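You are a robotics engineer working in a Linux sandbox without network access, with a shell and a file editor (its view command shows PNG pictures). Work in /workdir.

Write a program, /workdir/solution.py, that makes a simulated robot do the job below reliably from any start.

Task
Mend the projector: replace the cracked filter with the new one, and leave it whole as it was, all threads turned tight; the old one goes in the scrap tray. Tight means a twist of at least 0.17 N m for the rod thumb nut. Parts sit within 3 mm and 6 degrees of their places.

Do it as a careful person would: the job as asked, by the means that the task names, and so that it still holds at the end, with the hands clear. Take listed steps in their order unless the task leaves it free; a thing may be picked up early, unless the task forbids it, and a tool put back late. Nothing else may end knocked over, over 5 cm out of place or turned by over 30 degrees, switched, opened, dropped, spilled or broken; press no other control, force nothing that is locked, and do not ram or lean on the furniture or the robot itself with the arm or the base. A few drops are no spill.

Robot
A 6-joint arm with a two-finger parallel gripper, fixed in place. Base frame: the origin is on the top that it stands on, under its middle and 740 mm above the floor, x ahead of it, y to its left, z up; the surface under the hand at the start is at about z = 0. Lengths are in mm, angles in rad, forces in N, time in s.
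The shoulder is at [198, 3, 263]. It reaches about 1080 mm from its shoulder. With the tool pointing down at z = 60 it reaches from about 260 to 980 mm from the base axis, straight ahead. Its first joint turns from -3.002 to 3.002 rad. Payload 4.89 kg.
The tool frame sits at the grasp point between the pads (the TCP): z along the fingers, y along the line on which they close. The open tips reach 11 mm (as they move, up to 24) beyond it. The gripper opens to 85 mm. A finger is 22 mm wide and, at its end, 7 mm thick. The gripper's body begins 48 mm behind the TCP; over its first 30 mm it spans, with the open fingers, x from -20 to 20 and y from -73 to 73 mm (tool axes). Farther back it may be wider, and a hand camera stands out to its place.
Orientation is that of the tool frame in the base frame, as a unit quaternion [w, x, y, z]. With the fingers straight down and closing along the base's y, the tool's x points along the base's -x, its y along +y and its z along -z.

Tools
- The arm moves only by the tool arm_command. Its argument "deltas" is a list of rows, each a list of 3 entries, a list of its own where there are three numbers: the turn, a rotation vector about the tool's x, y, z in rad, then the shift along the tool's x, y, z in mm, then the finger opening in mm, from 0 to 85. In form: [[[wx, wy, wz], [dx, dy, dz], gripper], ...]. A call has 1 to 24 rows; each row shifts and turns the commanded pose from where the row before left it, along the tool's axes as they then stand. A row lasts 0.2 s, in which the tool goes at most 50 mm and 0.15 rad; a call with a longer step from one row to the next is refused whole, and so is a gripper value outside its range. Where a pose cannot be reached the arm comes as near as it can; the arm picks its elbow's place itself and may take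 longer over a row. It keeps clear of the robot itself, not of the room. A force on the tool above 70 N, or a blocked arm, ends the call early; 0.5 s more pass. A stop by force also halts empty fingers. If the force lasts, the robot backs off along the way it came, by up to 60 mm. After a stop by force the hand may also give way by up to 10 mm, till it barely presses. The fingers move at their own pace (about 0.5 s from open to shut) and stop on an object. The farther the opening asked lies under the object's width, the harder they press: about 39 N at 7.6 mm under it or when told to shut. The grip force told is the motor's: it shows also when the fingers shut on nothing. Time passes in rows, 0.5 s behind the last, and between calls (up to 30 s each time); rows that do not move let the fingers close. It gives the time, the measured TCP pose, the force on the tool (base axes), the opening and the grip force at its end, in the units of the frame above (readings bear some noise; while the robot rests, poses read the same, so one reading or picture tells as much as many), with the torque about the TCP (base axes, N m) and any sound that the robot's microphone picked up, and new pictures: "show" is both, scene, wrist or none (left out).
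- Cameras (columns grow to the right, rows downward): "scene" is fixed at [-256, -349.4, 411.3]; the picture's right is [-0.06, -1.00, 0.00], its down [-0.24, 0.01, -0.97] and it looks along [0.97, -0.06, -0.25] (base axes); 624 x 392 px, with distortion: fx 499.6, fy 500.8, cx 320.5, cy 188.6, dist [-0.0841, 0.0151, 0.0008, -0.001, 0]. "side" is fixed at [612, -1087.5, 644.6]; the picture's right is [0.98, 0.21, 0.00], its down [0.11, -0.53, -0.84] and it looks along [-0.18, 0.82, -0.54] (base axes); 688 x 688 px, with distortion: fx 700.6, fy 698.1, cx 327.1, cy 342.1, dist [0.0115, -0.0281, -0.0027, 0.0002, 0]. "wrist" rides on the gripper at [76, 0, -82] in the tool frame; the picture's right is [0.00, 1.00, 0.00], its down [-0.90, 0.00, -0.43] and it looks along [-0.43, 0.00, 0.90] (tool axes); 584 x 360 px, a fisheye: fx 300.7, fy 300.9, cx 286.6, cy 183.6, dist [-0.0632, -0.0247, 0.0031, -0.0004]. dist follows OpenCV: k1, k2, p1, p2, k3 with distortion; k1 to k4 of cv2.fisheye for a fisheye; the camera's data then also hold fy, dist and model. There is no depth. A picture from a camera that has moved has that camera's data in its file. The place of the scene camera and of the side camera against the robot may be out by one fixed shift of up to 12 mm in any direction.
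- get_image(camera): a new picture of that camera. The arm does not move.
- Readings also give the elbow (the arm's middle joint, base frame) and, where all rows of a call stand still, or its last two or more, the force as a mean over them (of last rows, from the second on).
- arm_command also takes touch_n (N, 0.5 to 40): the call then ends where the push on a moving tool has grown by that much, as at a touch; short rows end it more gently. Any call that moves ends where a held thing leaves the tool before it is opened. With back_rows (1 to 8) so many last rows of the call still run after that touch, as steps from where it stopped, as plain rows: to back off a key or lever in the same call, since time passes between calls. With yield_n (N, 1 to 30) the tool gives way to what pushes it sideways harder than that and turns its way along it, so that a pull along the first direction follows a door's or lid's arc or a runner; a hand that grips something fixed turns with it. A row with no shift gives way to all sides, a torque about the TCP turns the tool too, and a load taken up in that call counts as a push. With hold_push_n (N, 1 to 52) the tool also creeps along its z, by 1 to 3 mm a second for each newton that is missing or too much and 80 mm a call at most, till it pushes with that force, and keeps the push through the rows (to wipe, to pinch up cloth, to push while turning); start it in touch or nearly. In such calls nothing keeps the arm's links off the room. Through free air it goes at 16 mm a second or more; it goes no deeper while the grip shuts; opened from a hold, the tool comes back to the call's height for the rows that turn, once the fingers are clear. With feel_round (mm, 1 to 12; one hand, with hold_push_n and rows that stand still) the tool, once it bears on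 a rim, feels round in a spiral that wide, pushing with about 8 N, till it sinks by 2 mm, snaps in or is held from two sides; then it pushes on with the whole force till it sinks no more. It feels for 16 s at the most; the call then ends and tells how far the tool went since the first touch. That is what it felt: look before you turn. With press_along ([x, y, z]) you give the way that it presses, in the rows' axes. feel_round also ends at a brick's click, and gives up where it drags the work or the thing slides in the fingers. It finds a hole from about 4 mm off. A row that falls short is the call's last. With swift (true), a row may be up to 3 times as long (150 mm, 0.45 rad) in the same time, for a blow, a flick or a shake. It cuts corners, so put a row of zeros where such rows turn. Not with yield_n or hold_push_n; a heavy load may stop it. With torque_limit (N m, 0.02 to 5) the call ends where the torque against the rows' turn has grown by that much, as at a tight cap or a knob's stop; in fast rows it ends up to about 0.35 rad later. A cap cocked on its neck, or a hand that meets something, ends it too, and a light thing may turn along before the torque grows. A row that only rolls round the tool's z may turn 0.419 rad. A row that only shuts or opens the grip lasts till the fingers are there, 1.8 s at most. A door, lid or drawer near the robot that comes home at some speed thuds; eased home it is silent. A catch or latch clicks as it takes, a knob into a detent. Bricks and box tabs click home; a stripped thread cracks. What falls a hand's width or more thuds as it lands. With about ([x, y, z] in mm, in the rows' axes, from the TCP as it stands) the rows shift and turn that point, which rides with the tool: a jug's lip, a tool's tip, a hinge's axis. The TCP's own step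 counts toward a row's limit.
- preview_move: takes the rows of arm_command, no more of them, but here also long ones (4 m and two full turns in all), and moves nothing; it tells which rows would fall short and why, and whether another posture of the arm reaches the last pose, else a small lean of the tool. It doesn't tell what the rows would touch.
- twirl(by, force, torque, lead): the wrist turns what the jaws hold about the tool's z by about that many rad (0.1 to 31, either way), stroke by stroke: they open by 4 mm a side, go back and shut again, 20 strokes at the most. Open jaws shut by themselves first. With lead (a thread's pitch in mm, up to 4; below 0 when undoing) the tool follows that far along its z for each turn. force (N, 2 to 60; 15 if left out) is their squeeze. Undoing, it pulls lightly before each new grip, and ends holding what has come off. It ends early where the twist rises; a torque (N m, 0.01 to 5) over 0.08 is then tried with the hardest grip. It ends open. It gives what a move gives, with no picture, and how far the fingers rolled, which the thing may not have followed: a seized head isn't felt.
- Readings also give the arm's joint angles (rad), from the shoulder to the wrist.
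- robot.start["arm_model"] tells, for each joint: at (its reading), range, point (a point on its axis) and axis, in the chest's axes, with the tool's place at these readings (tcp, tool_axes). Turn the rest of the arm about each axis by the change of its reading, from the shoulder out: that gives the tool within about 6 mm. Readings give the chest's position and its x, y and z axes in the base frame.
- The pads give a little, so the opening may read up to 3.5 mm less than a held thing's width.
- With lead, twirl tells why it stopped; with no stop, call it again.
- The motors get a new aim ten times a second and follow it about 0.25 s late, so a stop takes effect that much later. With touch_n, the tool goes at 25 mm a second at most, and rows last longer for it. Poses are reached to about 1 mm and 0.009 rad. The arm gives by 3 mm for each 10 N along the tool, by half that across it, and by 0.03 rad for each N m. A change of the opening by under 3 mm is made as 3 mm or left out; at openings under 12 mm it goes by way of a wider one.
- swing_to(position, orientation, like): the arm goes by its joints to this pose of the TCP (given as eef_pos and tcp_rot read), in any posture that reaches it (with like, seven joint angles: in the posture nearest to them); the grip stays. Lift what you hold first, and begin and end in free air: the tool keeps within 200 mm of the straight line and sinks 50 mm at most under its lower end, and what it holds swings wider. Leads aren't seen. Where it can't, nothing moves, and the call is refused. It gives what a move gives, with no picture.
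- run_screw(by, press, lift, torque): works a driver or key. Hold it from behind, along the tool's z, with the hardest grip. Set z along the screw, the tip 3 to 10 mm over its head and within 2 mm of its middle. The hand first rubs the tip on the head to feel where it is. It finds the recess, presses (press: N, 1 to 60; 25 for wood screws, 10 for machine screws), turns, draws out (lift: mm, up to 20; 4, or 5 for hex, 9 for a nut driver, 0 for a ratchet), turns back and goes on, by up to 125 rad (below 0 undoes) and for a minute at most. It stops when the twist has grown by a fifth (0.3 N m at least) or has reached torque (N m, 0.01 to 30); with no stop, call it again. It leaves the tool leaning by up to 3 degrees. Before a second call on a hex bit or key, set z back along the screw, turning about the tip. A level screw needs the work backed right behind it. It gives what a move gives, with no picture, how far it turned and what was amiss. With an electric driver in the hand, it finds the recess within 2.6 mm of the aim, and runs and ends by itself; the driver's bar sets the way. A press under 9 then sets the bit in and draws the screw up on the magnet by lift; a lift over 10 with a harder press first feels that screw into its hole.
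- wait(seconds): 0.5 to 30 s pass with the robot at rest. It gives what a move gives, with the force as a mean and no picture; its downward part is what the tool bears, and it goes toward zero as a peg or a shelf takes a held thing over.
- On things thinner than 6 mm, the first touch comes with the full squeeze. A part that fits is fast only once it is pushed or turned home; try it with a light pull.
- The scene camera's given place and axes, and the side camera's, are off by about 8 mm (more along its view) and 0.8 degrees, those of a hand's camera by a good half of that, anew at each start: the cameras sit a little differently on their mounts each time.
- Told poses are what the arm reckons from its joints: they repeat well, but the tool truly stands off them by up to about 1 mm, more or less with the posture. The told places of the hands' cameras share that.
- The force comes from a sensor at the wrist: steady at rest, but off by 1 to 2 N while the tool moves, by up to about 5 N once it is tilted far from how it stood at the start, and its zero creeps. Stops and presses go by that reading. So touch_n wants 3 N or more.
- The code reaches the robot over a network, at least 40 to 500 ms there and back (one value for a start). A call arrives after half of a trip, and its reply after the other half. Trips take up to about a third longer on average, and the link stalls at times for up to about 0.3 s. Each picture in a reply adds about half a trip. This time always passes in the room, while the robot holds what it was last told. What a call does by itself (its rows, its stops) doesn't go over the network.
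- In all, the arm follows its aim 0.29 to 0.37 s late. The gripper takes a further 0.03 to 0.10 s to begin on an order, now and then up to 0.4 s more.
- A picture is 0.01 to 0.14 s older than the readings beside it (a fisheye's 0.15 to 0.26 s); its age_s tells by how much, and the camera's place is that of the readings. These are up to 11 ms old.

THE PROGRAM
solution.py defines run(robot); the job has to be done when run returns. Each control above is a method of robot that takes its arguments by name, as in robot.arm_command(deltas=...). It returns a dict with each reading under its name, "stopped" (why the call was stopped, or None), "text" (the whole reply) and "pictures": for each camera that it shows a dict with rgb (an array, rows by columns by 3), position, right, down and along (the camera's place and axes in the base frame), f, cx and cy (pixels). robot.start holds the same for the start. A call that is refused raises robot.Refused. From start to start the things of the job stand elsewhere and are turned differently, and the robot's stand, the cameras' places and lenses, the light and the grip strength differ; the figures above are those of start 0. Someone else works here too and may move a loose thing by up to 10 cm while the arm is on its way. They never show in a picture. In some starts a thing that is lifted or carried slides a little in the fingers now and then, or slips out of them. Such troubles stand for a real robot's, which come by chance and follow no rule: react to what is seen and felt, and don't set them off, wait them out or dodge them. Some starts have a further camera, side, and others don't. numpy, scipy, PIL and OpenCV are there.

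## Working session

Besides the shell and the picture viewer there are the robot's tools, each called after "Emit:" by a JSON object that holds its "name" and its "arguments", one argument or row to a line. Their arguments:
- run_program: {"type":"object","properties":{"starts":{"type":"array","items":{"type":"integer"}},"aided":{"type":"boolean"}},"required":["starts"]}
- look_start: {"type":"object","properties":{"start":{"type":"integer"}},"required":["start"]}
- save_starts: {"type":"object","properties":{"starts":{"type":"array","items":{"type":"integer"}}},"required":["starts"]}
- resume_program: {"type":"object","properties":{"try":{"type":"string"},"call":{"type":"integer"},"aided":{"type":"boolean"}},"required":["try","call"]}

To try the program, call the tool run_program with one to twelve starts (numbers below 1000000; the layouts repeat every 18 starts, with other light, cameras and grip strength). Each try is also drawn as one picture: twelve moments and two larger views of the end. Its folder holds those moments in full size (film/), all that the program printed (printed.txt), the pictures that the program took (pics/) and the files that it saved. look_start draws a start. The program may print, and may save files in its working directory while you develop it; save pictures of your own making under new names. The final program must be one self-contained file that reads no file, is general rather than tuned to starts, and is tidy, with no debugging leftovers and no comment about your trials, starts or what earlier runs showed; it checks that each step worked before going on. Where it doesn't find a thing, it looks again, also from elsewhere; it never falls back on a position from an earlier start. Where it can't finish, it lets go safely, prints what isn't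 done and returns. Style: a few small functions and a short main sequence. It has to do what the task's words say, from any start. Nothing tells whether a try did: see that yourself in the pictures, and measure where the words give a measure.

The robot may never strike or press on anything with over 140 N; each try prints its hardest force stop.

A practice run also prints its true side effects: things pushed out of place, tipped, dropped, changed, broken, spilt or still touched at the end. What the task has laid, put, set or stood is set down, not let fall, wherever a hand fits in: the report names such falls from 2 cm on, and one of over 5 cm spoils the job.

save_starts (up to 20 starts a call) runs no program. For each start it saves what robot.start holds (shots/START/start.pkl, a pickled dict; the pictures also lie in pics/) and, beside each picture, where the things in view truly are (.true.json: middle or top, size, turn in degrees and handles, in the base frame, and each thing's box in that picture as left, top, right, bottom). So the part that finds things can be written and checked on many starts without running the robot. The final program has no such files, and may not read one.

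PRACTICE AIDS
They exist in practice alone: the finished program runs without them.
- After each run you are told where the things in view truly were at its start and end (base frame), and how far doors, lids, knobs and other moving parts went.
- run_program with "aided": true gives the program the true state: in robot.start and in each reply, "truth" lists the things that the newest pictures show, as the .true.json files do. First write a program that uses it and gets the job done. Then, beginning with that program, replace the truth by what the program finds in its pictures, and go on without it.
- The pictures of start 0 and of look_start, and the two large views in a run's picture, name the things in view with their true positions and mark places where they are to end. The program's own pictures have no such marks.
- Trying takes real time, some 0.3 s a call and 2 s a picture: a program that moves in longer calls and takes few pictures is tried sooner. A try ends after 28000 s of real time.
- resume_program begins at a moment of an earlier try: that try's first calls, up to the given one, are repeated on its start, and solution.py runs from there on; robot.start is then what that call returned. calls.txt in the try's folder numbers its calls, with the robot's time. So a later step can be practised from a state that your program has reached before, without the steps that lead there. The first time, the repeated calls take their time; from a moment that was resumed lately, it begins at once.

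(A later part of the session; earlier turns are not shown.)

```bash
cd /workdir; ls; ls dev; ls runs; wc -l dev/*.py; cat dev/p1_vision.py
```

```text
__pycache__
dev
pics
runs
shots
solution.py
start0
tools_layout.py
base.py
build.sh
e1.py
e2.py
e3.py
lay.py
lib.py
mont.py
old_p1.py
old_p2.py
old_p3.py
p1_vision.py
p2_hand.py
p3_job.py
p4_dev.py
sol_005.py
t1.py
t2.py
t3.py
t4.py
t5.py
t6.py
t7.py
t8.py
vis0.py
002_start0
003_start0
004_start0
004_start1
004_start10
004_start11
004_start12
004_start15
004_start17
004_start2
004_start3
004_start5
004_start6
004_start7
005_start0
005_start1
005_start10
005_start11
005_start17
005_start5
006_start10
007_start10
008_start5
009_start5
010_start5
    39 dev/base.py
    22 dev/e1.py
    40 dev/e2.py
    53 dev/e3.py
    21 dev/lay.py
    17 dev/lib.py
    17 dev/mont.py
   277 dev/old_p1.py
   148 dev/old_p2.py
   258 dev/old_p3.py
   313 dev/p1_vision.py
   148 dev/p2_hand.py
   258 dev/p3_job.py
    49 dev/p4_dev.py
   725 dev/sol_005.py
    37 dev/t1.py
    11 dev/t2.py
    26 dev/t3.py
    21 dev/t4.py
    15 dev/t5.py
    21 dev/t6.py
    12 dev/t7.py
    19 dev/t8.py
    38 dev/vis0.py
  2585 total
"""Mend the projector: undo its two thumb nuts, swap the cracked filter for the new one, tighten the nuts."""
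from collections import deque, namedtuple

import cv2
import numpy as np
from scipy import ndimage
from scipy.optimize import least_squares
from scipy.spatial.transform import Rotation

# Sizes of the parts (mm); heights are those of undersides, above the bench.
ROD_X, ROD_TOP, THREAD_START = 34.0, 112.0, 100.0
FILTER_SEAT, NUT_SEAT, TRAY_FLOOR = 76.0, 94.0, 4.0
FILTER_WIDTH, NUT_WIDTH, PITCH = 44.0, 24.5, 1.0
TIGHT = 0.30  # N m; the task asks for 0.17 at least

# Heights of the tool point for passing over the projector, and over everything on the bench.
NEAR, HIGH = 155.0, 340.0


class Setback(Exception):
    """A move went wrong, and the step is to be tried again."""


class Trouble(Exception):
    """A step cannot be done."""


# ---------------------------------------------------------------- poses (4 x 4 matrices)

def frame(position=(0, 0, 0), turn=(0, 0, 0)):
    pose = np.eye(4)
    pose[:3, :3], pose[:3, 3] = Rotation.from_rotvec(turn).as_matrix(), position
    return pose


def upright(xy, z, heading=0.0):
    return frame((xy[0], xy[1], z), (0, 0, heading))


def downward(xy, z, heading):
    """The tool pointing down, with its camera side toward the heading."""
    return upright(xy, z, heading) @ frame(turn=(np.pi, 0, 0))


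def place(pose, points):
    return np.asarray(points, float) @ pose[:3, :3].T + pose[:3, 3]


def xy_of(pose):
    return pose[:2, 3]


def heading_of(pose):
    return np.arctan2(pose[1, 0], pose[0, 0])


def turn_of(pose):
    return Rotation.from_matrix(pose[:3, :3]).as_rotvec()


def at_height(pose, z):
    return frame((0, 0, z - pose[2, 3])) @ pose


def raised(pose, rise):
    return frame((0, 0, rise)) @ pose


def apart(a, b):
    return np.linalg.norm(xy_of(a) - xy_of(b))


def along(angle):
    return np.stack([np.cos(angle), np.sin(angle)], -1)


def wrap(angle):
    return (angle + np.pi) % (2 * np.pi) - np.pi


def grid(centre, half, cell, z):
    steps = np.arange(-half, half + cell, cell)
    x, y = np.meshgrid(centre[0] + steps, centre[1] + steps)
    return np.stack([x, y, np.full_like(x, z)], -1)


# ---------------------------------------------------------------- what the parts look like

# An outline has a row for each edge point: its place, its outward normal, the normal of the face that it
# bounds, the colour that is stronger inside, and whether it shows only against the background.
BRASS, BLUE, RED, DARK = (.5, .5, -1), (-.5, -.5, 1), (1, -.5, -.5), (-.2, -.2, -.2)


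def circle(radius, z, colour, face=1, rim=False, count=48):
    normals = along(np.arange(count) * 2 * np.pi / count)
    return np.array([[radius * u, radius * v, z, u, v, 0, 0, 0, face, *colour, rim] for u, v in normals])


def rectangle(half_x, half_y, z, colour, face=1, rim=False):
    rows = [[s * half_x, t * half_y, z, s, 0] for s in (-1, 1) for t in np.linspace(-.8, .8, 9)]
    rows += [[t * half_x, s * half_y, z, 0, s] for s in (-1, 1) for t in np.linspace(-.85, .85, 15)]
    return np.array([[*row, 0, 0, 0, face, *colour, rim] for row in rows])


def moved(outline, pose):
    normals = outline[:, 3:9].reshape(-1, 3) @ pose[:3, :3].T
    return np.c_[place(pose, outline[:, :3]), normals.reshape(-1, 6), outline[:, 9:]]


def at_rods(outline, z=0.0):
    return np.vstack([moved(outline, frame((x, 0, z))) for x in (-ROD_X, ROD_X)])


KNURL = np.vstack([circle(12.0, 15, BRASS, 1, True), circle(12.0, 4.2, BRASS, -1, True),
                   circle(3.6, 14.8, BLUE, 1, count=24), circle(3.6, .3, BLUE, -1, count=24)])
COLLAR, GLASS = circle(6.5, 0, BRASS, -1, True, 24), circle(13.6, 11, BLUE)

# A kind of thing as it lies: its outline; the colour, height and diameter of the patch that it is noticed by;
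# the turn after which it looks the same again; and the share of its outline that a picture has to show.
Kind = namedtuple("Kind", "outline colour height diameter period least")
NUT = Kind(KNURL, BRASS, 9, 25, 0, .65)
NUT_UPSIDE_DOWN = Kind(moved(KNURL, frame((0, 0, 15), (np.pi, 0, 0))), BRASS, 9, 25, 0, .65)
NUT_ON_SIDE = Kind(moved(np.vstack([KNURL, COLLAR]), frame((-9.5, 0, 12.2), (0, np.pi / 2, 0))),
                   BRASS, 9, 25, 2 * np.pi, .45)
FILTER = Kind(np.vstack([GLASS, rectangle(42, 22, 11.5, BLUE), at_rods(circle(3.6, 18, DARK, count=24))]),
              BLUE, 11, 27, np.pi, .6)
FITTED_FILTER = Kind(GLASS, BLUE, 11, 27, 0, .7)
TRAY = Kind(np.vstack([rectangle(62.5, 47.5, 22, RED, 1, True), rectangle(62.5, 47.5, 0, RED, -1, True)]),
            RED, 12, 128, np.pi, .4)
PROJECTOR = Kind(np.vstack([moved(GLASS, frame((0, 0, FILTER_SEAT))), at_rods(KNURL, NUT_SEAT)]),
                 BLUE, FILTER_SEAT + 11, 27, np.pi, .75)

Thing = namedtuple("Thing", "share kind pose")


def strength(rgb, colour):
    """How strongly each pixel has the colour, whatever its brightness."""
    r, g, b = np.moveaxis(np.log(rgb + 8), -1, 0)
    if colour == BLUE:
        return 1.5 * (b - np.maximum(r, g))
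    return r - g - abs(g - b) / 2 if colour == RED else g - b - np.maximum(r - g - .4, 0) - np.maximum(g - r, 0)


# ---------------------------------------------------------------- pictures

class View:
    """One picture; mount is the camera's shift and turn from its told place."""

    def __init__(self, picture, mount=(0,) * 6):
        self.lens, self.mount = picture, mount
        self.rgb = cv2.GaussianBlur(picture["rgb"].astype(np.float32), (0, 0), .6)
        self.origin = np.array(picture["position"], float)
        self.axes = np.array([picture["right"], picture["down"], picture["along"]], float)
        self.bench = self.bench_colour()
        self.floor = self.floor_heights()

    def project(self, points, mount=None):
        mount, lens = self.mount if mount is None else mount, self.lens
        seen = ((points - self.origin) @ self.axes.T - mount[:3]) @ Rotation.from_rotvec(mount[3:]).as_matrix()
        off = np.hypot(seen[..., 0], seen[..., 1]) + 1e-9
        angle = np.arctan2(off, seen[..., 2])
        fisheye = lens.get("model") == "fisheye"
        radius = angle if fisheye else np.tan(angle)
        radius = radius * (1 + sum(k * radius ** (2 * i + 2)
                                   for i, k in enumerate(lens.get("dist", [])[:4 if fisheye else 2])))
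        pixels = seen[..., :2] * (radius / off)[..., None] * [lens["f"], lens.get("fy", lens["f"])]
        return np.where((angle < (1.1 if fisheye else .8))[..., None], pixels + [lens["cx"], lens["cy"]], -99)

    def colours(self, pixels):
        return cv2.remap(self.rgb, pixels.astype(np.float32), None, cv2.INTER_LINEAR)

    def bench_colour(self):
        """The commonest beige of the picture."""
        rgb = cv2.blur(self.rgb, (9, 9))[::4, ::4].reshape(-1, 3) + 1
        warmth = np.log(rgb[:, :2].mean(1) / rgb[:, 2])
        beige = (warmth > .03) & (warmth < .5) & (abs(np.log(rgb[:, 0] / rgb[:, 1])) < .3) & (rgb.sum(1) > 120)
        if beige.sum() < 50:
            return np.median(rgb, 0)
        return np.median(rgb[beige & (warmth >= np.percentile(warmth[beige], 60))], 0)

    def floor_heights(self):
        """For each pixel, the height down to which its ray is known to be free: to bare bench, or to the tray."""
        smooth = cv2.GaussianBlur(self.rgb, (0, 0), 1.4)
        r, g, b = np.moveaxis(np.log((smooth + 8) / (self.bench + 8)), -1, 0)
        light = (r + g + b) / 3
        plain = cv2.morphologyEx(light, cv2.MORPH_GRADIENT, np.ones((3, 3), np.uint8)) < .06
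        bare = plain & (abs((r + g) / 2 - b) < .075) & (abs(r - g) < .07) & (light > -.8)
        floor = np.full(bare.shape, np.inf, np.float32)
        for mask, height, least in ((strength(smooth, RED) > .35, 24, 900), (bare, 0, 6000)):
            labels, _ = ndimage.label(ndimage.binary_opening(mask, np.ones((5, 5))))
            floor[(labels > 0) & (np.bincount(labels.ravel())[labels] > least)] = height
        return floor

    def floor_behind(self, points):
        pixels = np.moveaxis(self.project(points)[..., ::-1], -1, 0)
        return ndimage.map_coordinates(self.floor, pixels, order=0, cval=np.inf)


def patches(view, kind, z, centre, half):
    """Middles of the patches with the kind's colour and size, were it standing at height z."""
    cell = kind.diameter / 20
    points = grid(centre, half, cell, z + kind.height)
    level, found = strength(view.colours(view.project(points)), kind.colour), []
    for threshold in (.6, .35, .2):
        mask = ndimage.binary_fill_holes(ndimage.binary_closing(level > threshold, iterations=2))
        labels, _ = ndimage.label(ndimage.binary_opening(mask, iterations=2))
        sizes = 2 * cell * np.sqrt(np.bincount(labels.ravel()) / np.pi)
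        for label in np.flatnonzero(abs(sizes / kind.diameter - 1) < .3):
            middle = points[labels == label].mean(0)[:2]
            if all(np.linalg.norm(middle - other) > kind.diameter / 3 for other in found):
                found.append(middle)
    return found


def edge_profiles(view, outline, pose, reach):
    """For each edge point that shows: its row, pixel and normal, and the fall of its colour across the edge."""
    points, normals, faces, colours, rims = np.split(moved(outline, pose), [3, 6, 9, 12], axis=1)
    pixels, sight = view.project(points), view.origin - points
    distance = np.linalg.norm(sight, axis=1)
    tangent = view.project(points + .1 * np.cross(faces, normals)) - pixels
    across = tangent[:, ::-1] * [1, -1] / (np.linalg.norm(tangent, axis=1, keepdims=True) + 1e-9)
    outward = view.project(points + .1 * (normals + rims * faces)) - pixels
    across *= np.sign((outward * across).sum(1, keepdims=True))
    side, face = ((vectors * sight).sum(1) / distance for vectors in (normals, faces))
    shows = np.where(rims[:, 0], np.where(face > 0, side < .02, side > .25), face > .25)
    shows &= ((pixels > 4) & (pixels < np.array(view.rgb.shape[1::-1]) - 5)).all(1)
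    span = np.ceil(max(3, reach * view.lens["f"] / distance.mean()))
    steps = np.arange(-span, span + .1, .5)
    levels = (view.colours(pixels[:, None] + steps[:, None] * across[:, None]) / view.bench * colours[:, None]).sum(2)
    fall = -2 * ndimage.gaussian_filter1d(levels, 1.6, 1, 1, mode="nearest")
    return outline[shows], pixels[shows], across[shows], steps, fall[shows]


def find_edges(view, outline, pose, reach):
    """The edges found within reach (mm) of the outline, and the share of it that lies on an edge."""
    outline, pixels, across, steps, fall = edge_profiles(view, outline, pose, reach)
    peak = np.clip(fall.argmax(1), 1, len(steps) - 2)
    before, top, after = (fall[np.arange(len(peak)), peak + i] for i in (-1, 0, 1))
    shift = steps[peak] + .25 * (before - after) / np.minimum(before - 2 * top + after, -1e-9)
    good = (top >= np.maximum(before, after)) & (top > .018)
    share = (good & (abs(shift) < 1)).sum() / max(len(good), 30)
    return (outline[good, :3], (pixels + shift[:, None] * across)[good], across[good]), share


def misfit(view, edges, pose, mount=None):
    points, pixels, across = edges
    return ((view.project(place(pose, points), mount) - pixels) * across).sum(1)


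def solve(errors, spread, start=None):
    """Robust least squares, for values that are expected within their spread of zero."""
    spread = np.array(spread, float)
    start = np.zeros(len(spread)) if start is None else start / np.maximum(spread, 1e-9)
    return spread * least_squares(lambda v: np.append(errors(v * spread), .5 * v), start, loss="soft_l1",
                                  f_scale=.4, max_nfev=15, diff_step=None, ftol=1e-4).x


FLAT = (10, 10, 0, 0, 0, .2)           # a thing that stands at a known height
RAISED = (10, 10, 10, 0, 0, .2)        # an upright thing whose height is in doubt
THREADED = (.5, .5, 5, 0, 0, 0)        # a thing somewhere along the rods
PINCHED = (4, 1, 2, 0, .1, .01)        # a thing that can slide and pivot between the pads


def fit(view, kind, guess, spread=FLAT):
    """The thing near the guess whose outline lies best on the picture's edges."""
    change, pose = np.zeros(6), guess
    for part in (1, .7, .45, .25, .15):
        edges, _ = find_edges(view, kind.outline, pose, max(5, kind.diameter / 10) * part)
        if len(edges[0]) < 12:
            return Thing(0.0, kind, guess)
        change = solve(lambda v: misfit(view, edges, guess @ frame(v[:3], v[3:])), spread, change)
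        pose = guess @ frame(change[:3], change[3:])
    return Thing(find_edges(view, kind.outline, pose, 0)[1], kind, pose)


def best(things):
    """The best match among them; None if none is good enough."""
    return max((thing for thing in things if thing and thing.share > thing.kind.least),
               key=lambda thing: thing.share, default=None)


def match(view, kind, xy, z, spread=FLAT):
    """The thing of this kind that stands about here, however it is turned; None if there is none."""
    def contrast(pose):
        fall = edge_profiles(view, kind.outline, pose, kind.diameter / 10)[-1]
        return np.sqrt(np.maximum(fall.max(1), 0)).sum() / max(len(fall), 30)

    guesses = [upright(xy, z, turn) for turn in np.arange(0, kind.period + .01, .1)]
    return best(fit(view, kind, guess, spread) for guess in sorted(guesses, key=contrast)[-4:])


def is_cracked(view, pose):
    """Whether pale lines run across the blue glass of the filter at this pose."""
    points = grid((0, 0), 11.5, .5, 11)
    red, _, blue = np.moveaxis(view.colours(view.project(place(pose, points))), -1, 0)
    lines = ndimage.white_tophat(ndimage.gaussian_filter(red, 1.5), 11) / blue.mean()
    return np.percentile(lines[np.hypot(points[..., 0], points[..., 1]) < 10], 90) > .06


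def calibrate(sightings):
    """The wrist camera's mount error and the projector's pose, from views of it as (view, rough pose)."""
    guess = upright(np.mean([xy_of(pose) for _, pose in sightings], 0), 0, heading_of(sightings[0][1]))
    poses = [pose @ frame(turn=(0, 0, np.pi * (pose[:2, 0] @ guess[:2, 0] < 0))) for _, pose in sightings]
    values = np.zeros(12)
    for _ in range(3):
        edges = [(view, find_edges(view, PROJECTOR.outline, pose, 1)[0]) for (view, _), pose in zip(sightings, poses)]
        values = solve(lambda v: np.concatenate([misfit(view, found, guess @ frame(v[6:9], v[9:]), v[:6])
                                                 for view, found in edges]), (5, 5, 10, .01, .01, .01) + FLAT, values)
        poses = [guess @ frame(values[6:9], values[9:])] * len(poses)
        for view, _ in sightings:
            view.mount = values[:6]
    share = np.mean([find_edges(view, PROJECTOR.outline, poses[0], 0)[1] for view, _ in sightings])
    return values[:6], poses[0], share
```

```bash
cd /workdir; cat dev/p2_hand.py; echo ------------------------; cat dev/p3_job.py; echo ------------------------; cat dev/p4_dev.py; cat dev/build.sh
```

```text
# ---------------------------------------------------------------- the arm

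ARM_AXIS, ARM_OFFSET = np.array([60.0, 0.0]), 133.0


def polar(xy):
    x, y = np.moveaxis(xy - ARM_AXIS, -1, 0)
    return np.hypot(x, y), np.arctan2(y, x)


def rest_heading(xy):
    """The tool's heading at this place with the last joint in the middle of its range."""
    radius, bearing = polar(xy)
    return bearing - np.arcsin(np.minimum(ARM_OFFSET / radius, 1)) + np.pi


def roll_of(pose):
    return wrap(heading_of(pose) - rest_heading(xy_of(pose)))


def at_height(pose, z):
    return frame((0, 0, z - pose[2, 3])) @ pose


def raised(pose, rise):
    return frame((0, 0, rise)) @ pose


def path(start, goal, step=45.0):
    """Tool poses from start to goal, round the arm's axis and within the last joint's range."""
    ends = np.array([[*polar(xy_of(p)), p[2, 3], rest_heading(xy_of(p)) + roll_of(p)] for p in (start, goal)])
    change = ends[1] - ends[0]
    leans = [turn_of(np.linalg.inv(downward((0, 0), 0, heading_of(p))) @ p) for p in (start, goal)]
    length = np.linalg.norm([change[0], change[1] * ends[:, 0].max(), change[2]])
    count = int(max(length / step, (abs(change[3]) + np.linalg.norm(leans[1] - leans[0])) / .14)) + 1
    poses = []
    for part in np.linspace(0, 1, count + 1):
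        radius, bearing, z, heading = ends[0] + part * change
        lean = leans[0] + part * (leans[1] - leans[0])
        poses.append(downward(ARM_AXIS + radius * along(bearing), z, heading) @ frame(turn=lean))
    return poses


def tip_depth(opening):
    return np.interp(opening, [24, 44, 60, 85], [24.4, 22.3, 19.3, 11.4])


def hand_points(opening):
    """Points on the underside of the fingers, knuckles, palm and camera, in the tool's frame."""
    half, tip = opening / 2, tip_depth(opening)
    finger = [(11, half + 8, tip), (11, half + 14, tip - 20), (14, half + 20, tip - 36), (14, half + 32, tip - 46),
              (14, (half + 101) / 2, tip / 2 - 60), (14, 69, -75), (38, 25, -62)]
    points = [(a * x, b * y, z) for x, y, z in finger for a in (-1, 0, 1) for b in (-1, 1)]
    return np.array(points + [(x, y, z) for x, z in ((60, -85), (85, -75), (108, -90)) for y in (-20, 0, 20)])


class Hand:
    """The robot's hand and camera, and the pictures taken so far."""

    def __init__(self, robot):
        self.robot, self.state, self.opening = robot, robot.start, 85.0
        self.aim, self.mount, self.views = self.pose(), np.zeros(6), []

    def pose(self):
        w, x, y, z = self.state["tcp_rot"]
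        return frame(self.state["eef_pos"], Rotation.from_quat([x, y, z, w]).as_rotvec())

    def stay(self, rows=1, **options):
        self.state = self.robot.arm_command(deltas=[[[0, 0, 0], [0, 0, 0], self.opening]] * rows, **options)

    def grip(self, opening):
        self.opening = float(opening)
        self.stay()

    def holds(self, width):
        return abs(self.state["grip_width"] - width) < 3.5 and self.state["finger_force"] > 8

    def look(self):
        self.stay(show="wrist")
        self.views.append(View(self.state["pictures"]["wrist"], self.mount))
        return self.views[-1]

    def move(self, goal, step=45.0, **guard):
        """Go to the pose; tells whether it got there without a stop."""
        poses = path(self.aim, goal, step)
        steps = [np.linalg.inv(a) @ b for a, b in zip(poses, poses[1:])]
        rows = [[turn_of(s).tolist(), s[:3, 3].tolist(), self.opening] for s in steps]
        for first in range(0, len(rows), 24):
            self.state = self.robot.arm_command(deltas=rows[first:first + 24], **guard)
            if self.state["stopped"]:
                break
        error = np.linalg.inv(goal) @ self.pose()
        arrived = not self.state["stopped"] and np.linalg.norm(error[:3, 3]) < 6
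        # Half of a small error is friction, the other half is taken as drift of the commanded pose.
        self.aim = goal @ frame(error[:3, 3] / 2, turn_of(error) / 2) if arrived else self.pose()
        return arrived

    def settle(self, goal):
        """Go to the pose as exactly as the arm's friction lets it."""
        for _ in range(4):
            self.move(goal)
            if apart(self.pose(), goal) < .35:
                break

    def feel(self, goal, force=5.0):
        """Go slowly to the pose, but stop at a touch; tells how far above it the tool ended."""
        self.move(goal, 4.0, touch_n=force)
        return self.pose()[2, 3] - goal[2, 3]

    def rise(self, z):
        self.move(at_height(self.aim, max(z, self.aim[2, 3])))

    def twirl(self, **options):
        self.state = self.robot.twirl(**options)
        self.aim = self.pose()
        return self.state["stopped"] or ""

    def is_free(self, points):
        """Whether the camera has seen through each point; low things may move, so they need a new picture."""
        floors = np.array([view.floor_behind(points) for view in self.views])
        return points[..., 2] > np.where(points[..., 2] > 25, floors.min(0), floors[-2:].min(0))

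    def clearance(self, goal, opening, skip_under=0.0):
        """The free room (mm, up to 20) round the hand at this pose; below zero if it may touch something."""
        points = place(goal, hand_points(opening))
        points = points[points[:, 2] > skip_under]
        ring = np.c_[along(np.arange(8) * np.pi / 4), np.zeros(8)]
        for margin in (0, 4, 8, 12, 16, 20):
            blocked = ~self.is_free(points[:, None] + margin * ring)
            if blocked.any():
                return margin - 4 - blocked.mean()
        return 20.0

    def travel(self, goal):
        """Up, across at the lowest height at which the way is clear, and down; tells whether it got there."""
        body = np.vstack([hand_points(self.opening), [(x, y, 34) for x in (-52, 0, 52) for y in (-32, 32)]])
        for z in (max(self.aim[2, 3], goal[2, 3]), NEAR, 230.0, HIGH):
            z = max(z, self.aim[2, 3], goal[2, 3])
            way = path(at_height(self.aim, z), at_height(goal, z), 15.0)
            if self.views and self.is_free(np.array([place(pose, body) for pose in way])).all():
                break
        for pose in (at_height(self.aim, z), at_height(goal, z), goal):
            if not np.allclose(pose, self.aim, atol=.8) or pose is goal:
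                if not self.move(pose):
                    return False
        return True
------------------------


# ---------------------------------------------------------------- finding things

def view_from(hand, xy, z):
    """A picture from above this place, or from as near to it as the arm gets."""
    radius, bearing = polar(xy)
    xy = ARM_AXIS + np.clip(radius, 340, 720 if z > 250 else 860) * along(np.clip(bearing, -1.7, 1.7))
    hand.travel(downward(xy, z, polar(xy)[1] + np.pi))
    return hand.look()


def round_about(xy):
    """Places from which to look down on the bench round this point."""
    bearing = polar(xy)[1]
    out, left = along(bearing), along(bearing + np.pi / 2)
    return [xy + a * out + b * left for a, b in ((-70, -110), (-70, 110), (-240, 0), (120, -110), (120, 110),
                                                 (-140, -280), (-140, 280))]


def find_projector(hand):
    """Search from above, first round the tray as the fixed cameras show it, then all over the bench."""
    fixed = [View(picture) for name, picture in hand.state["pictures"].items() if name != "wrist"]
    hints = [xy for view in fixed for xy in patches(view, TRAY, 0, (400, -100), 850)]
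    sweep = [ARM_AXIS + radius * along(bearing) for radius in (400, 650) for bearing in np.arange(-1.5, 1.6, .5)]
    for xy in [spot for hint in hints[:1] for spot in round_about(hint)] + sweep:
        view = view_from(hand, xy, 380.0)
        for pose in detect(view, PROJECTOR, 0, view.origin, 480, RAISED, .8):
            if abs(pose[2, 3]) < 30 and (exact := survey(hand, pose)) is not None:
                return exact
    raise Trouble("the projector was not found")


def survey(hand, rough):
    """Look at the projector from several sides, which gives its exact pose and calibrates the camera."""
    rest = rest_heading(xy_of(rough))
    square = heading_of(rough) + np.round((rest - heading_of(rough)) / (np.pi / 2)) * np.pi / 2
    sightings = []
    for turn, back, side, z in ((0, 20, 0, 230), (-1, 15, 60, 160), (-1, 15, -60, 160), (0, 15, 60, 160),
                                (0, 15, -60, 160), (1, 15, 60, 160), (1, 15, -60, 160), (1, 20, 0, 150)):
        hand.move(downward(xy_of(rough), z, square + turn * np.pi / 2) @ frame((-back, side, 0)))
        view = hand.look()
        sightings += [(view, pose) for pose in detect(view, PROJECTOR, 0, xy_of(rough), 50, RAISED, .7)[:1]]
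    if len(sightings) < 5:
        return None
    mount, pose, share = calibrate(sightings)
    log("cal", len(sightings), mount[:3], mount[3:] * 1e3, xy_of(pose), np.degrees(heading_of(pose)), share)
    if share < .75:
        return None
    hand.mount = mount
    for view in hand.views:
        view.mount = mount
    return pose


def loose(view, kind, centre, half):
    """Things of this kind that lie on the bench, the nearest to the centre first; pictures of them don't count."""
    ring = np.c_[(np.abs(kind.outline[:, 0]).max() + 16) * along(np.arange(24) * np.pi / 12), np.zeros(24)]
    poses = [pose for pose in detect(view, kind, 0, centre, half, least=.4 if kind is TRAY else .65)
             if np.isfinite(view.floor_behind(place(pose, ring))).mean() > .3]
    return sorted(poses, key=lambda pose: np.linalg.norm(xy_of(pose) - centre))


def locate(hand, kind, near, name):
    """Find a loose thing: first where it was last seen, else from further up and from other sides."""
    known = [pose for view in hand.views[::-1] for pose in loose(view, kind, near, 400)] if kind is not NUT else []
    hint = xy_of(known[0]) if known else near
    for xy, z in [(hint, NEAR + 20)] + [(spot, HIGH) for spot in round_about(near)]:
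        view = view_from(hand, xy, z)
        found = loose(view, kind, hint, 450)
        if found and z == HIGH:
            found = loose(view_from(hand, xy_of(found[0]), NEAR + 20), kind, xy_of(found[0]), 150) or found
        if found:
            log("found", name, xy_of(found[0]), np.degrees(heading_of(found[0])))
            return found[0]
    raise Trouble(f"the {name} was not found")


def free_spot(hand, near, taken=()):
    """A place within easy reach, close by, with bare bench all round it."""
    points = grid(near, 320, 10.0, 1)
    bare = np.any([view.floor_behind(points) == 0 for view in hand.views], 0)
    room, xy = ndimage.distance_transform_edt(np.pad(bare, 1))[1:-1, 1:-1] * 10, points[..., :2]
    for other in taken:
        room = np.minimum(room, np.linalg.norm(xy - other, axis=-1))
    radius, bearing = polar(xy)
    score = np.minimum(room, 90) - .15 * np.linalg.norm(xy - near, axis=-1)
    score[(radius < 340) | (radius > 780) | (bearing < -1.55)] = -np.inf
    return xy.reshape(-1, 2)[score.argmax()]


# ---------------------------------------------------------------- handling

def grip_pose(thing, width, heading):
    """The tool's pose for holding the thing, with the fingertips just above its underside."""
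    return downward(xy_of(thing), thing[2, 3] + tip_depth(width) + 2, heading)


def lengthwise(thing):
    """The headings along the thing that the last joint reaches, the easier first."""
    headings = [heading_of(thing) + turn for turn in (0, np.pi)]
    rolls = [abs(wrap(heading - rest_heading(xy_of(thing)))) for heading in headings]
    return [heading for roll, heading in sorted(zip(rolls, headings)) if roll < 2.75]


def grasp(hand, goal, width):
    """From above the pose, go down round the thing and shut the fingers on it."""
    if hand.feel(goal, 7.0) > 2:
        return False
    hand.grip(width - 9)
    log("grasp", hand.pose()[:3, 3] - goal[:3, 3], hand.state["grip_width"], hand.state["wrist_force"])
    return hand.holds(width)


def pick(hand, kind, width, near, name):
    """Pick a thing up from the bench; gives its pose in the tool's frame."""
    for _ in range(5):
        hand.grip(width + 14)
        thing = locate(hand, kind, near, name)
        near = xy_of(thing)
        rest = rest_heading(near)
        headings = lengthwise(thing) if kind is FILTER else rest + np.array([0, .6, -.6, 1.2, -1.2, 1.8, -1.8])
        options = [grip_pose(thing, width, heading) for heading in headings]
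        rooms = [hand.clearance(goal, hand.opening, 30) for goal in options]
        log("rooms", rooms)
        goal = options[int(np.argmax(rooms))]
        hand.travel(raised(goal, 130 if max(rooms) < 12 else 50))
        hand.feel(raised(goal, 45), 7.0)
        exact, share = fit(hand.look(), kind, thing)
        log("hover", xy_of(exact) - xy_of(thing), share)
        if share > .65:
            goal = exact @ np.linalg.inv(thing) @ goal
            if grasp(hand, goal, width):
                grip = np.linalg.inv(hand.pose()) @ exact
                hand.feel(raised(goal, 12), 12.0)
                hand.rise(goal[2, 3] + 45)
                return grip
        hand.grip(width + 14)
        hand.rise(NEAR)
    raise Trouble(f"the {name} could not be picked up")


def in_hand(hand, kind, grip):
    """The held thing's pose in the tool's frame, measured anew."""
    view, tool = hand.look(), hand.pose()
    axes = tool @ frame(turn=(np.pi, 0, 0))
    guess = frame(place(tool, grip[:3, 3]), turn_of(axes))
    out = []
    for spread in ((4, 1, 0, 0, 0, .02), PINCHED):
        pose, share = fit(view, kind, guess, spread)
        seen = np.linalg.inv(tool) @ pose
        out.append(seen)
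        log("in hand", seen[:3, 3], np.degrees(turn_of(np.linalg.inv(axes) @ pose)), share, "was", grip[:3, 3])
    return out[0]


def set_down(hand, goal, width):
    """Lower the held thing till it stands, let go of it and draw back."""
    hand.travel(raised(goal, 45))
    hand.move(raised(goal, 10))
    height = hand.feel(raised(goal, -5)) - 5
    log("set down", height, hand.state["grip_width"])
    hand.grip(width + 8)
    hand.rise(goal[2, 3] + 60)


# ---------------------------------------------------------------- the steps of the job

def take_off_nut(hand, rod, spot):
    hand.grip(40)
    goal = grip_pose(raised(rod, NUT_SEAT), NUT_WIDTH, rest_heading(xy_of(rod)))
    hand.travel(at_height(goal, NEAR))
    hand.settle(raised(goal, 18))
    if not grasp(hand, goal, NUT_WIDTH):
        raise Trouble("a nut could not be gripped")
    for _ in range(8):
        why = hand.twirl(by=-31, lead=-PITCH, force=30, torque=.8)
        log("undo", why, hand.state["fingers rolled"], hand.state["eef_pos"])
        if "come off" in why:
            break
    else:
        raise Trouble("a nut did not come off")
    hand.opening = NUT_WIDTH - 9
    hand.feel(raised(hand.aim, 14), 10.0)
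    hand.rise(NEAR + 5)
    in_hand(hand, NUT, frame((0, 0, tip_depth(NUT_WIDTH) + 2)))
    set_down(hand, grip_pose(upright(spot, 0), NUT_WIDTH, rest_heading(spot)), NUT_WIDTH)


def scrap_filter(hand, projector):
    tray = locate(hand, TRAY, xy_of(projector), "scrap tray")
    hand.grip(FILTER_WIDTH + 14)
    goal = grip_pose(raised(projector, FILTER_SEAT), FILTER_WIDTH, lengthwise(projector)[0])
    hand.travel(at_height(goal, NEAR))
    hand.settle(raised(goal, 14))
    if not grasp(hand, goal, FILTER_WIDTH):
        raise Trouble("the cracked filter could not be gripped")
    log("lift", hand.feel(raised(hand.aim, 45), 15.0), hand.state["wrist_force"])
    hand.rise(NEAR + 5)
    in_hand(hand, FILTER, frame((0, 0, tip_depth(FILTER_WIDTH) + 2)))
    options = [grip_pose(raised(tray, TRAY_FLOOR), FILTER_WIDTH, heading) for heading in lengthwise(tray)]
    rooms = [hand.clearance(goal, FILTER_WIDTH + 8, 40) for goal in options]
    goal = options[int(np.argmax(rooms))]
    hand.travel(raised(goal, 60))
    exact, share = fit(hand.look(), TRAY, tray, reach=10)
    log("tray", rooms, xy_of(exact) - xy_of(tray), share)
    set_down(hand, goal, FILTER_WIDTH)


def fit_filter(hand, projector):
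    grip = pick(hand, FILTER, FILTER_WIDTH, xy_of(projector), "new filter")
    seat = upright(xy_of(projector), FILTER_SEAT, lengthwise(projector)[0])
    hand.travel(at_height(grip_pose(seat, FILTER_WIDTH, heading_of(seat)), NEAR + 5))
    goal = seat @ np.linalg.inv(in_hand(hand, FILTER, grip))
    hand.settle(raised(goal, ROD_TOP - FILTER_SEAT + 4))
    height = hand.feel(raised(goal, -3), 6.0) - 3
    log("filter on", height, xy_of(hand.pose()) - xy_of(goal), hand.state["wrist_force"])
    if height > 2:
        raise Trouble("the new filter did not go onto the rods")
    hand.grip(FILTER_WIDTH + 14)
    hand.rise(NEAR)


def fit_nut(hand, rod, spot):
    grip = pick(hand, NUT, NUT_WIDTH, spot, "nut")
    seat = upright(xy_of(rod), NUT_SEAT, rest_heading(xy_of(rod)))
    hand.travel(at_height(grip_pose(seat, NUT_WIDTH, heading_of(seat)), NEAR + 5))
    goal = seat @ np.linalg.inv(in_hand(hand, NUT, grip))
    hand.settle(raised(goal, ROD_TOP - NUT_SEAT + 4))
    height = hand.feel(goal, 5.0)
    log("nut on", height, xy_of(hand.pose()) - xy_of(goal), hand.state["wrist_force"])
    for _ in range(6):
        why = hand.twirl(by=31, lead=PITCH, force=30, torque=TIGHT)
        log("do up", why, hand.state["fingers rolled"], hand.state["eef_pos"], hand.state["moment"])
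        if why:
            break
    hand.grip(40)
    hand.rise(NEAR)
    log("nut now", *[(p[:3, 3] - seat[:3, 3], s) for p, s in [fit(hand.look(), NUT, seat, RAISED)]][0])


def run(robot):
    hand = Hand(robot)
    try:
        projector = find_projector(hand)
        rods = [projector @ frame((x, 0, 0)) for x in (-ROD_X, ROD_X)]
        spots = []
        for rod in rods:
            spots.append(free_spot(hand, xy_of(rod), spots))
            log("spot", spots[-1])
            take_off_nut(hand, rod, spots[-1])
        scrap_filter(hand, projector)
        fit_filter(hand, projector)
        for rod, spot in zip(rods, spots):
            fit_nut(hand, rod, spot)
    except Trouble as trouble:
        print("Not done:", trouble)
    hand.rise(230.0)
------------------------


# ---- development only
import json as _json
np.set_printoptions(suppress=True, linewidth=200, precision=2)
_LOG = open("log.txt", "w", buffering=1)
_CALLS = open("trace.txt", "w", buffering=1)
_N = [0, 0.0]


def _fmt(x):
    if isinstance(x, (float, np.floating)):
        return round(float(x), 2)
    if isinstance(x, (list, tuple)):
        return [_fmt(v) for v in x]
    return x


def log(*a):
    print(f"#{_N[0]} {_N[1]:.0f}s", *[_fmt(x) for x in a], file=_LOG)


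class _Spy:
    def __init__(self, robot):
        self._r, self.start, self.Refused = robot, robot.start, robot.Refused

    def __getattr__(self, name):
        def call(**kw):
            r = getattr(self._r, name)(**kw)
            _N[0] += 1
            _N[1] = r.get("clock", _N[1])
            args = {k: (len(v), v[-1][2]) if k == "deltas" else v for k, v in kw.items()}
            skip = ("text", "pictures", "elbow", "chest position", "chest axes", "joint angles", "joints allow a turn about the tool's z of", "truth")
            print(_N[0], name, args, {k: v for k, v in r.items() if k not in skip}, file=_CALLS)
            if r.get("truth"):
                print("   truth", [(t["name"], t.get("centre"), t["yaw"], t.get("tilt")) for t in r["truth"] if "filter" in t["name"] or "nut" in t["name"] or "tray" in t["name"]], file=_CALLS)
            if r.get("stopped") and "as much as was asked" not in r["stopped"] and name != "twirl":
                log("STOP", r["stopped"], r.get("eef_pos"))
            if any("sound" in k or "heard" in k for k in r):
                log("SOUND", {k: v for k, v in r.items() if "sound" in k or "heard" in k})
            return r
        return call


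_run = run


def run(robot):
    _run(_Spy(robot))
cd /workdir; cat dev/p1_vision.py dev/p2_hand.py dev/p3_job.py dev/p4_dev.py $@ > solution.py; python3 -m py_compile solution.py; date
```

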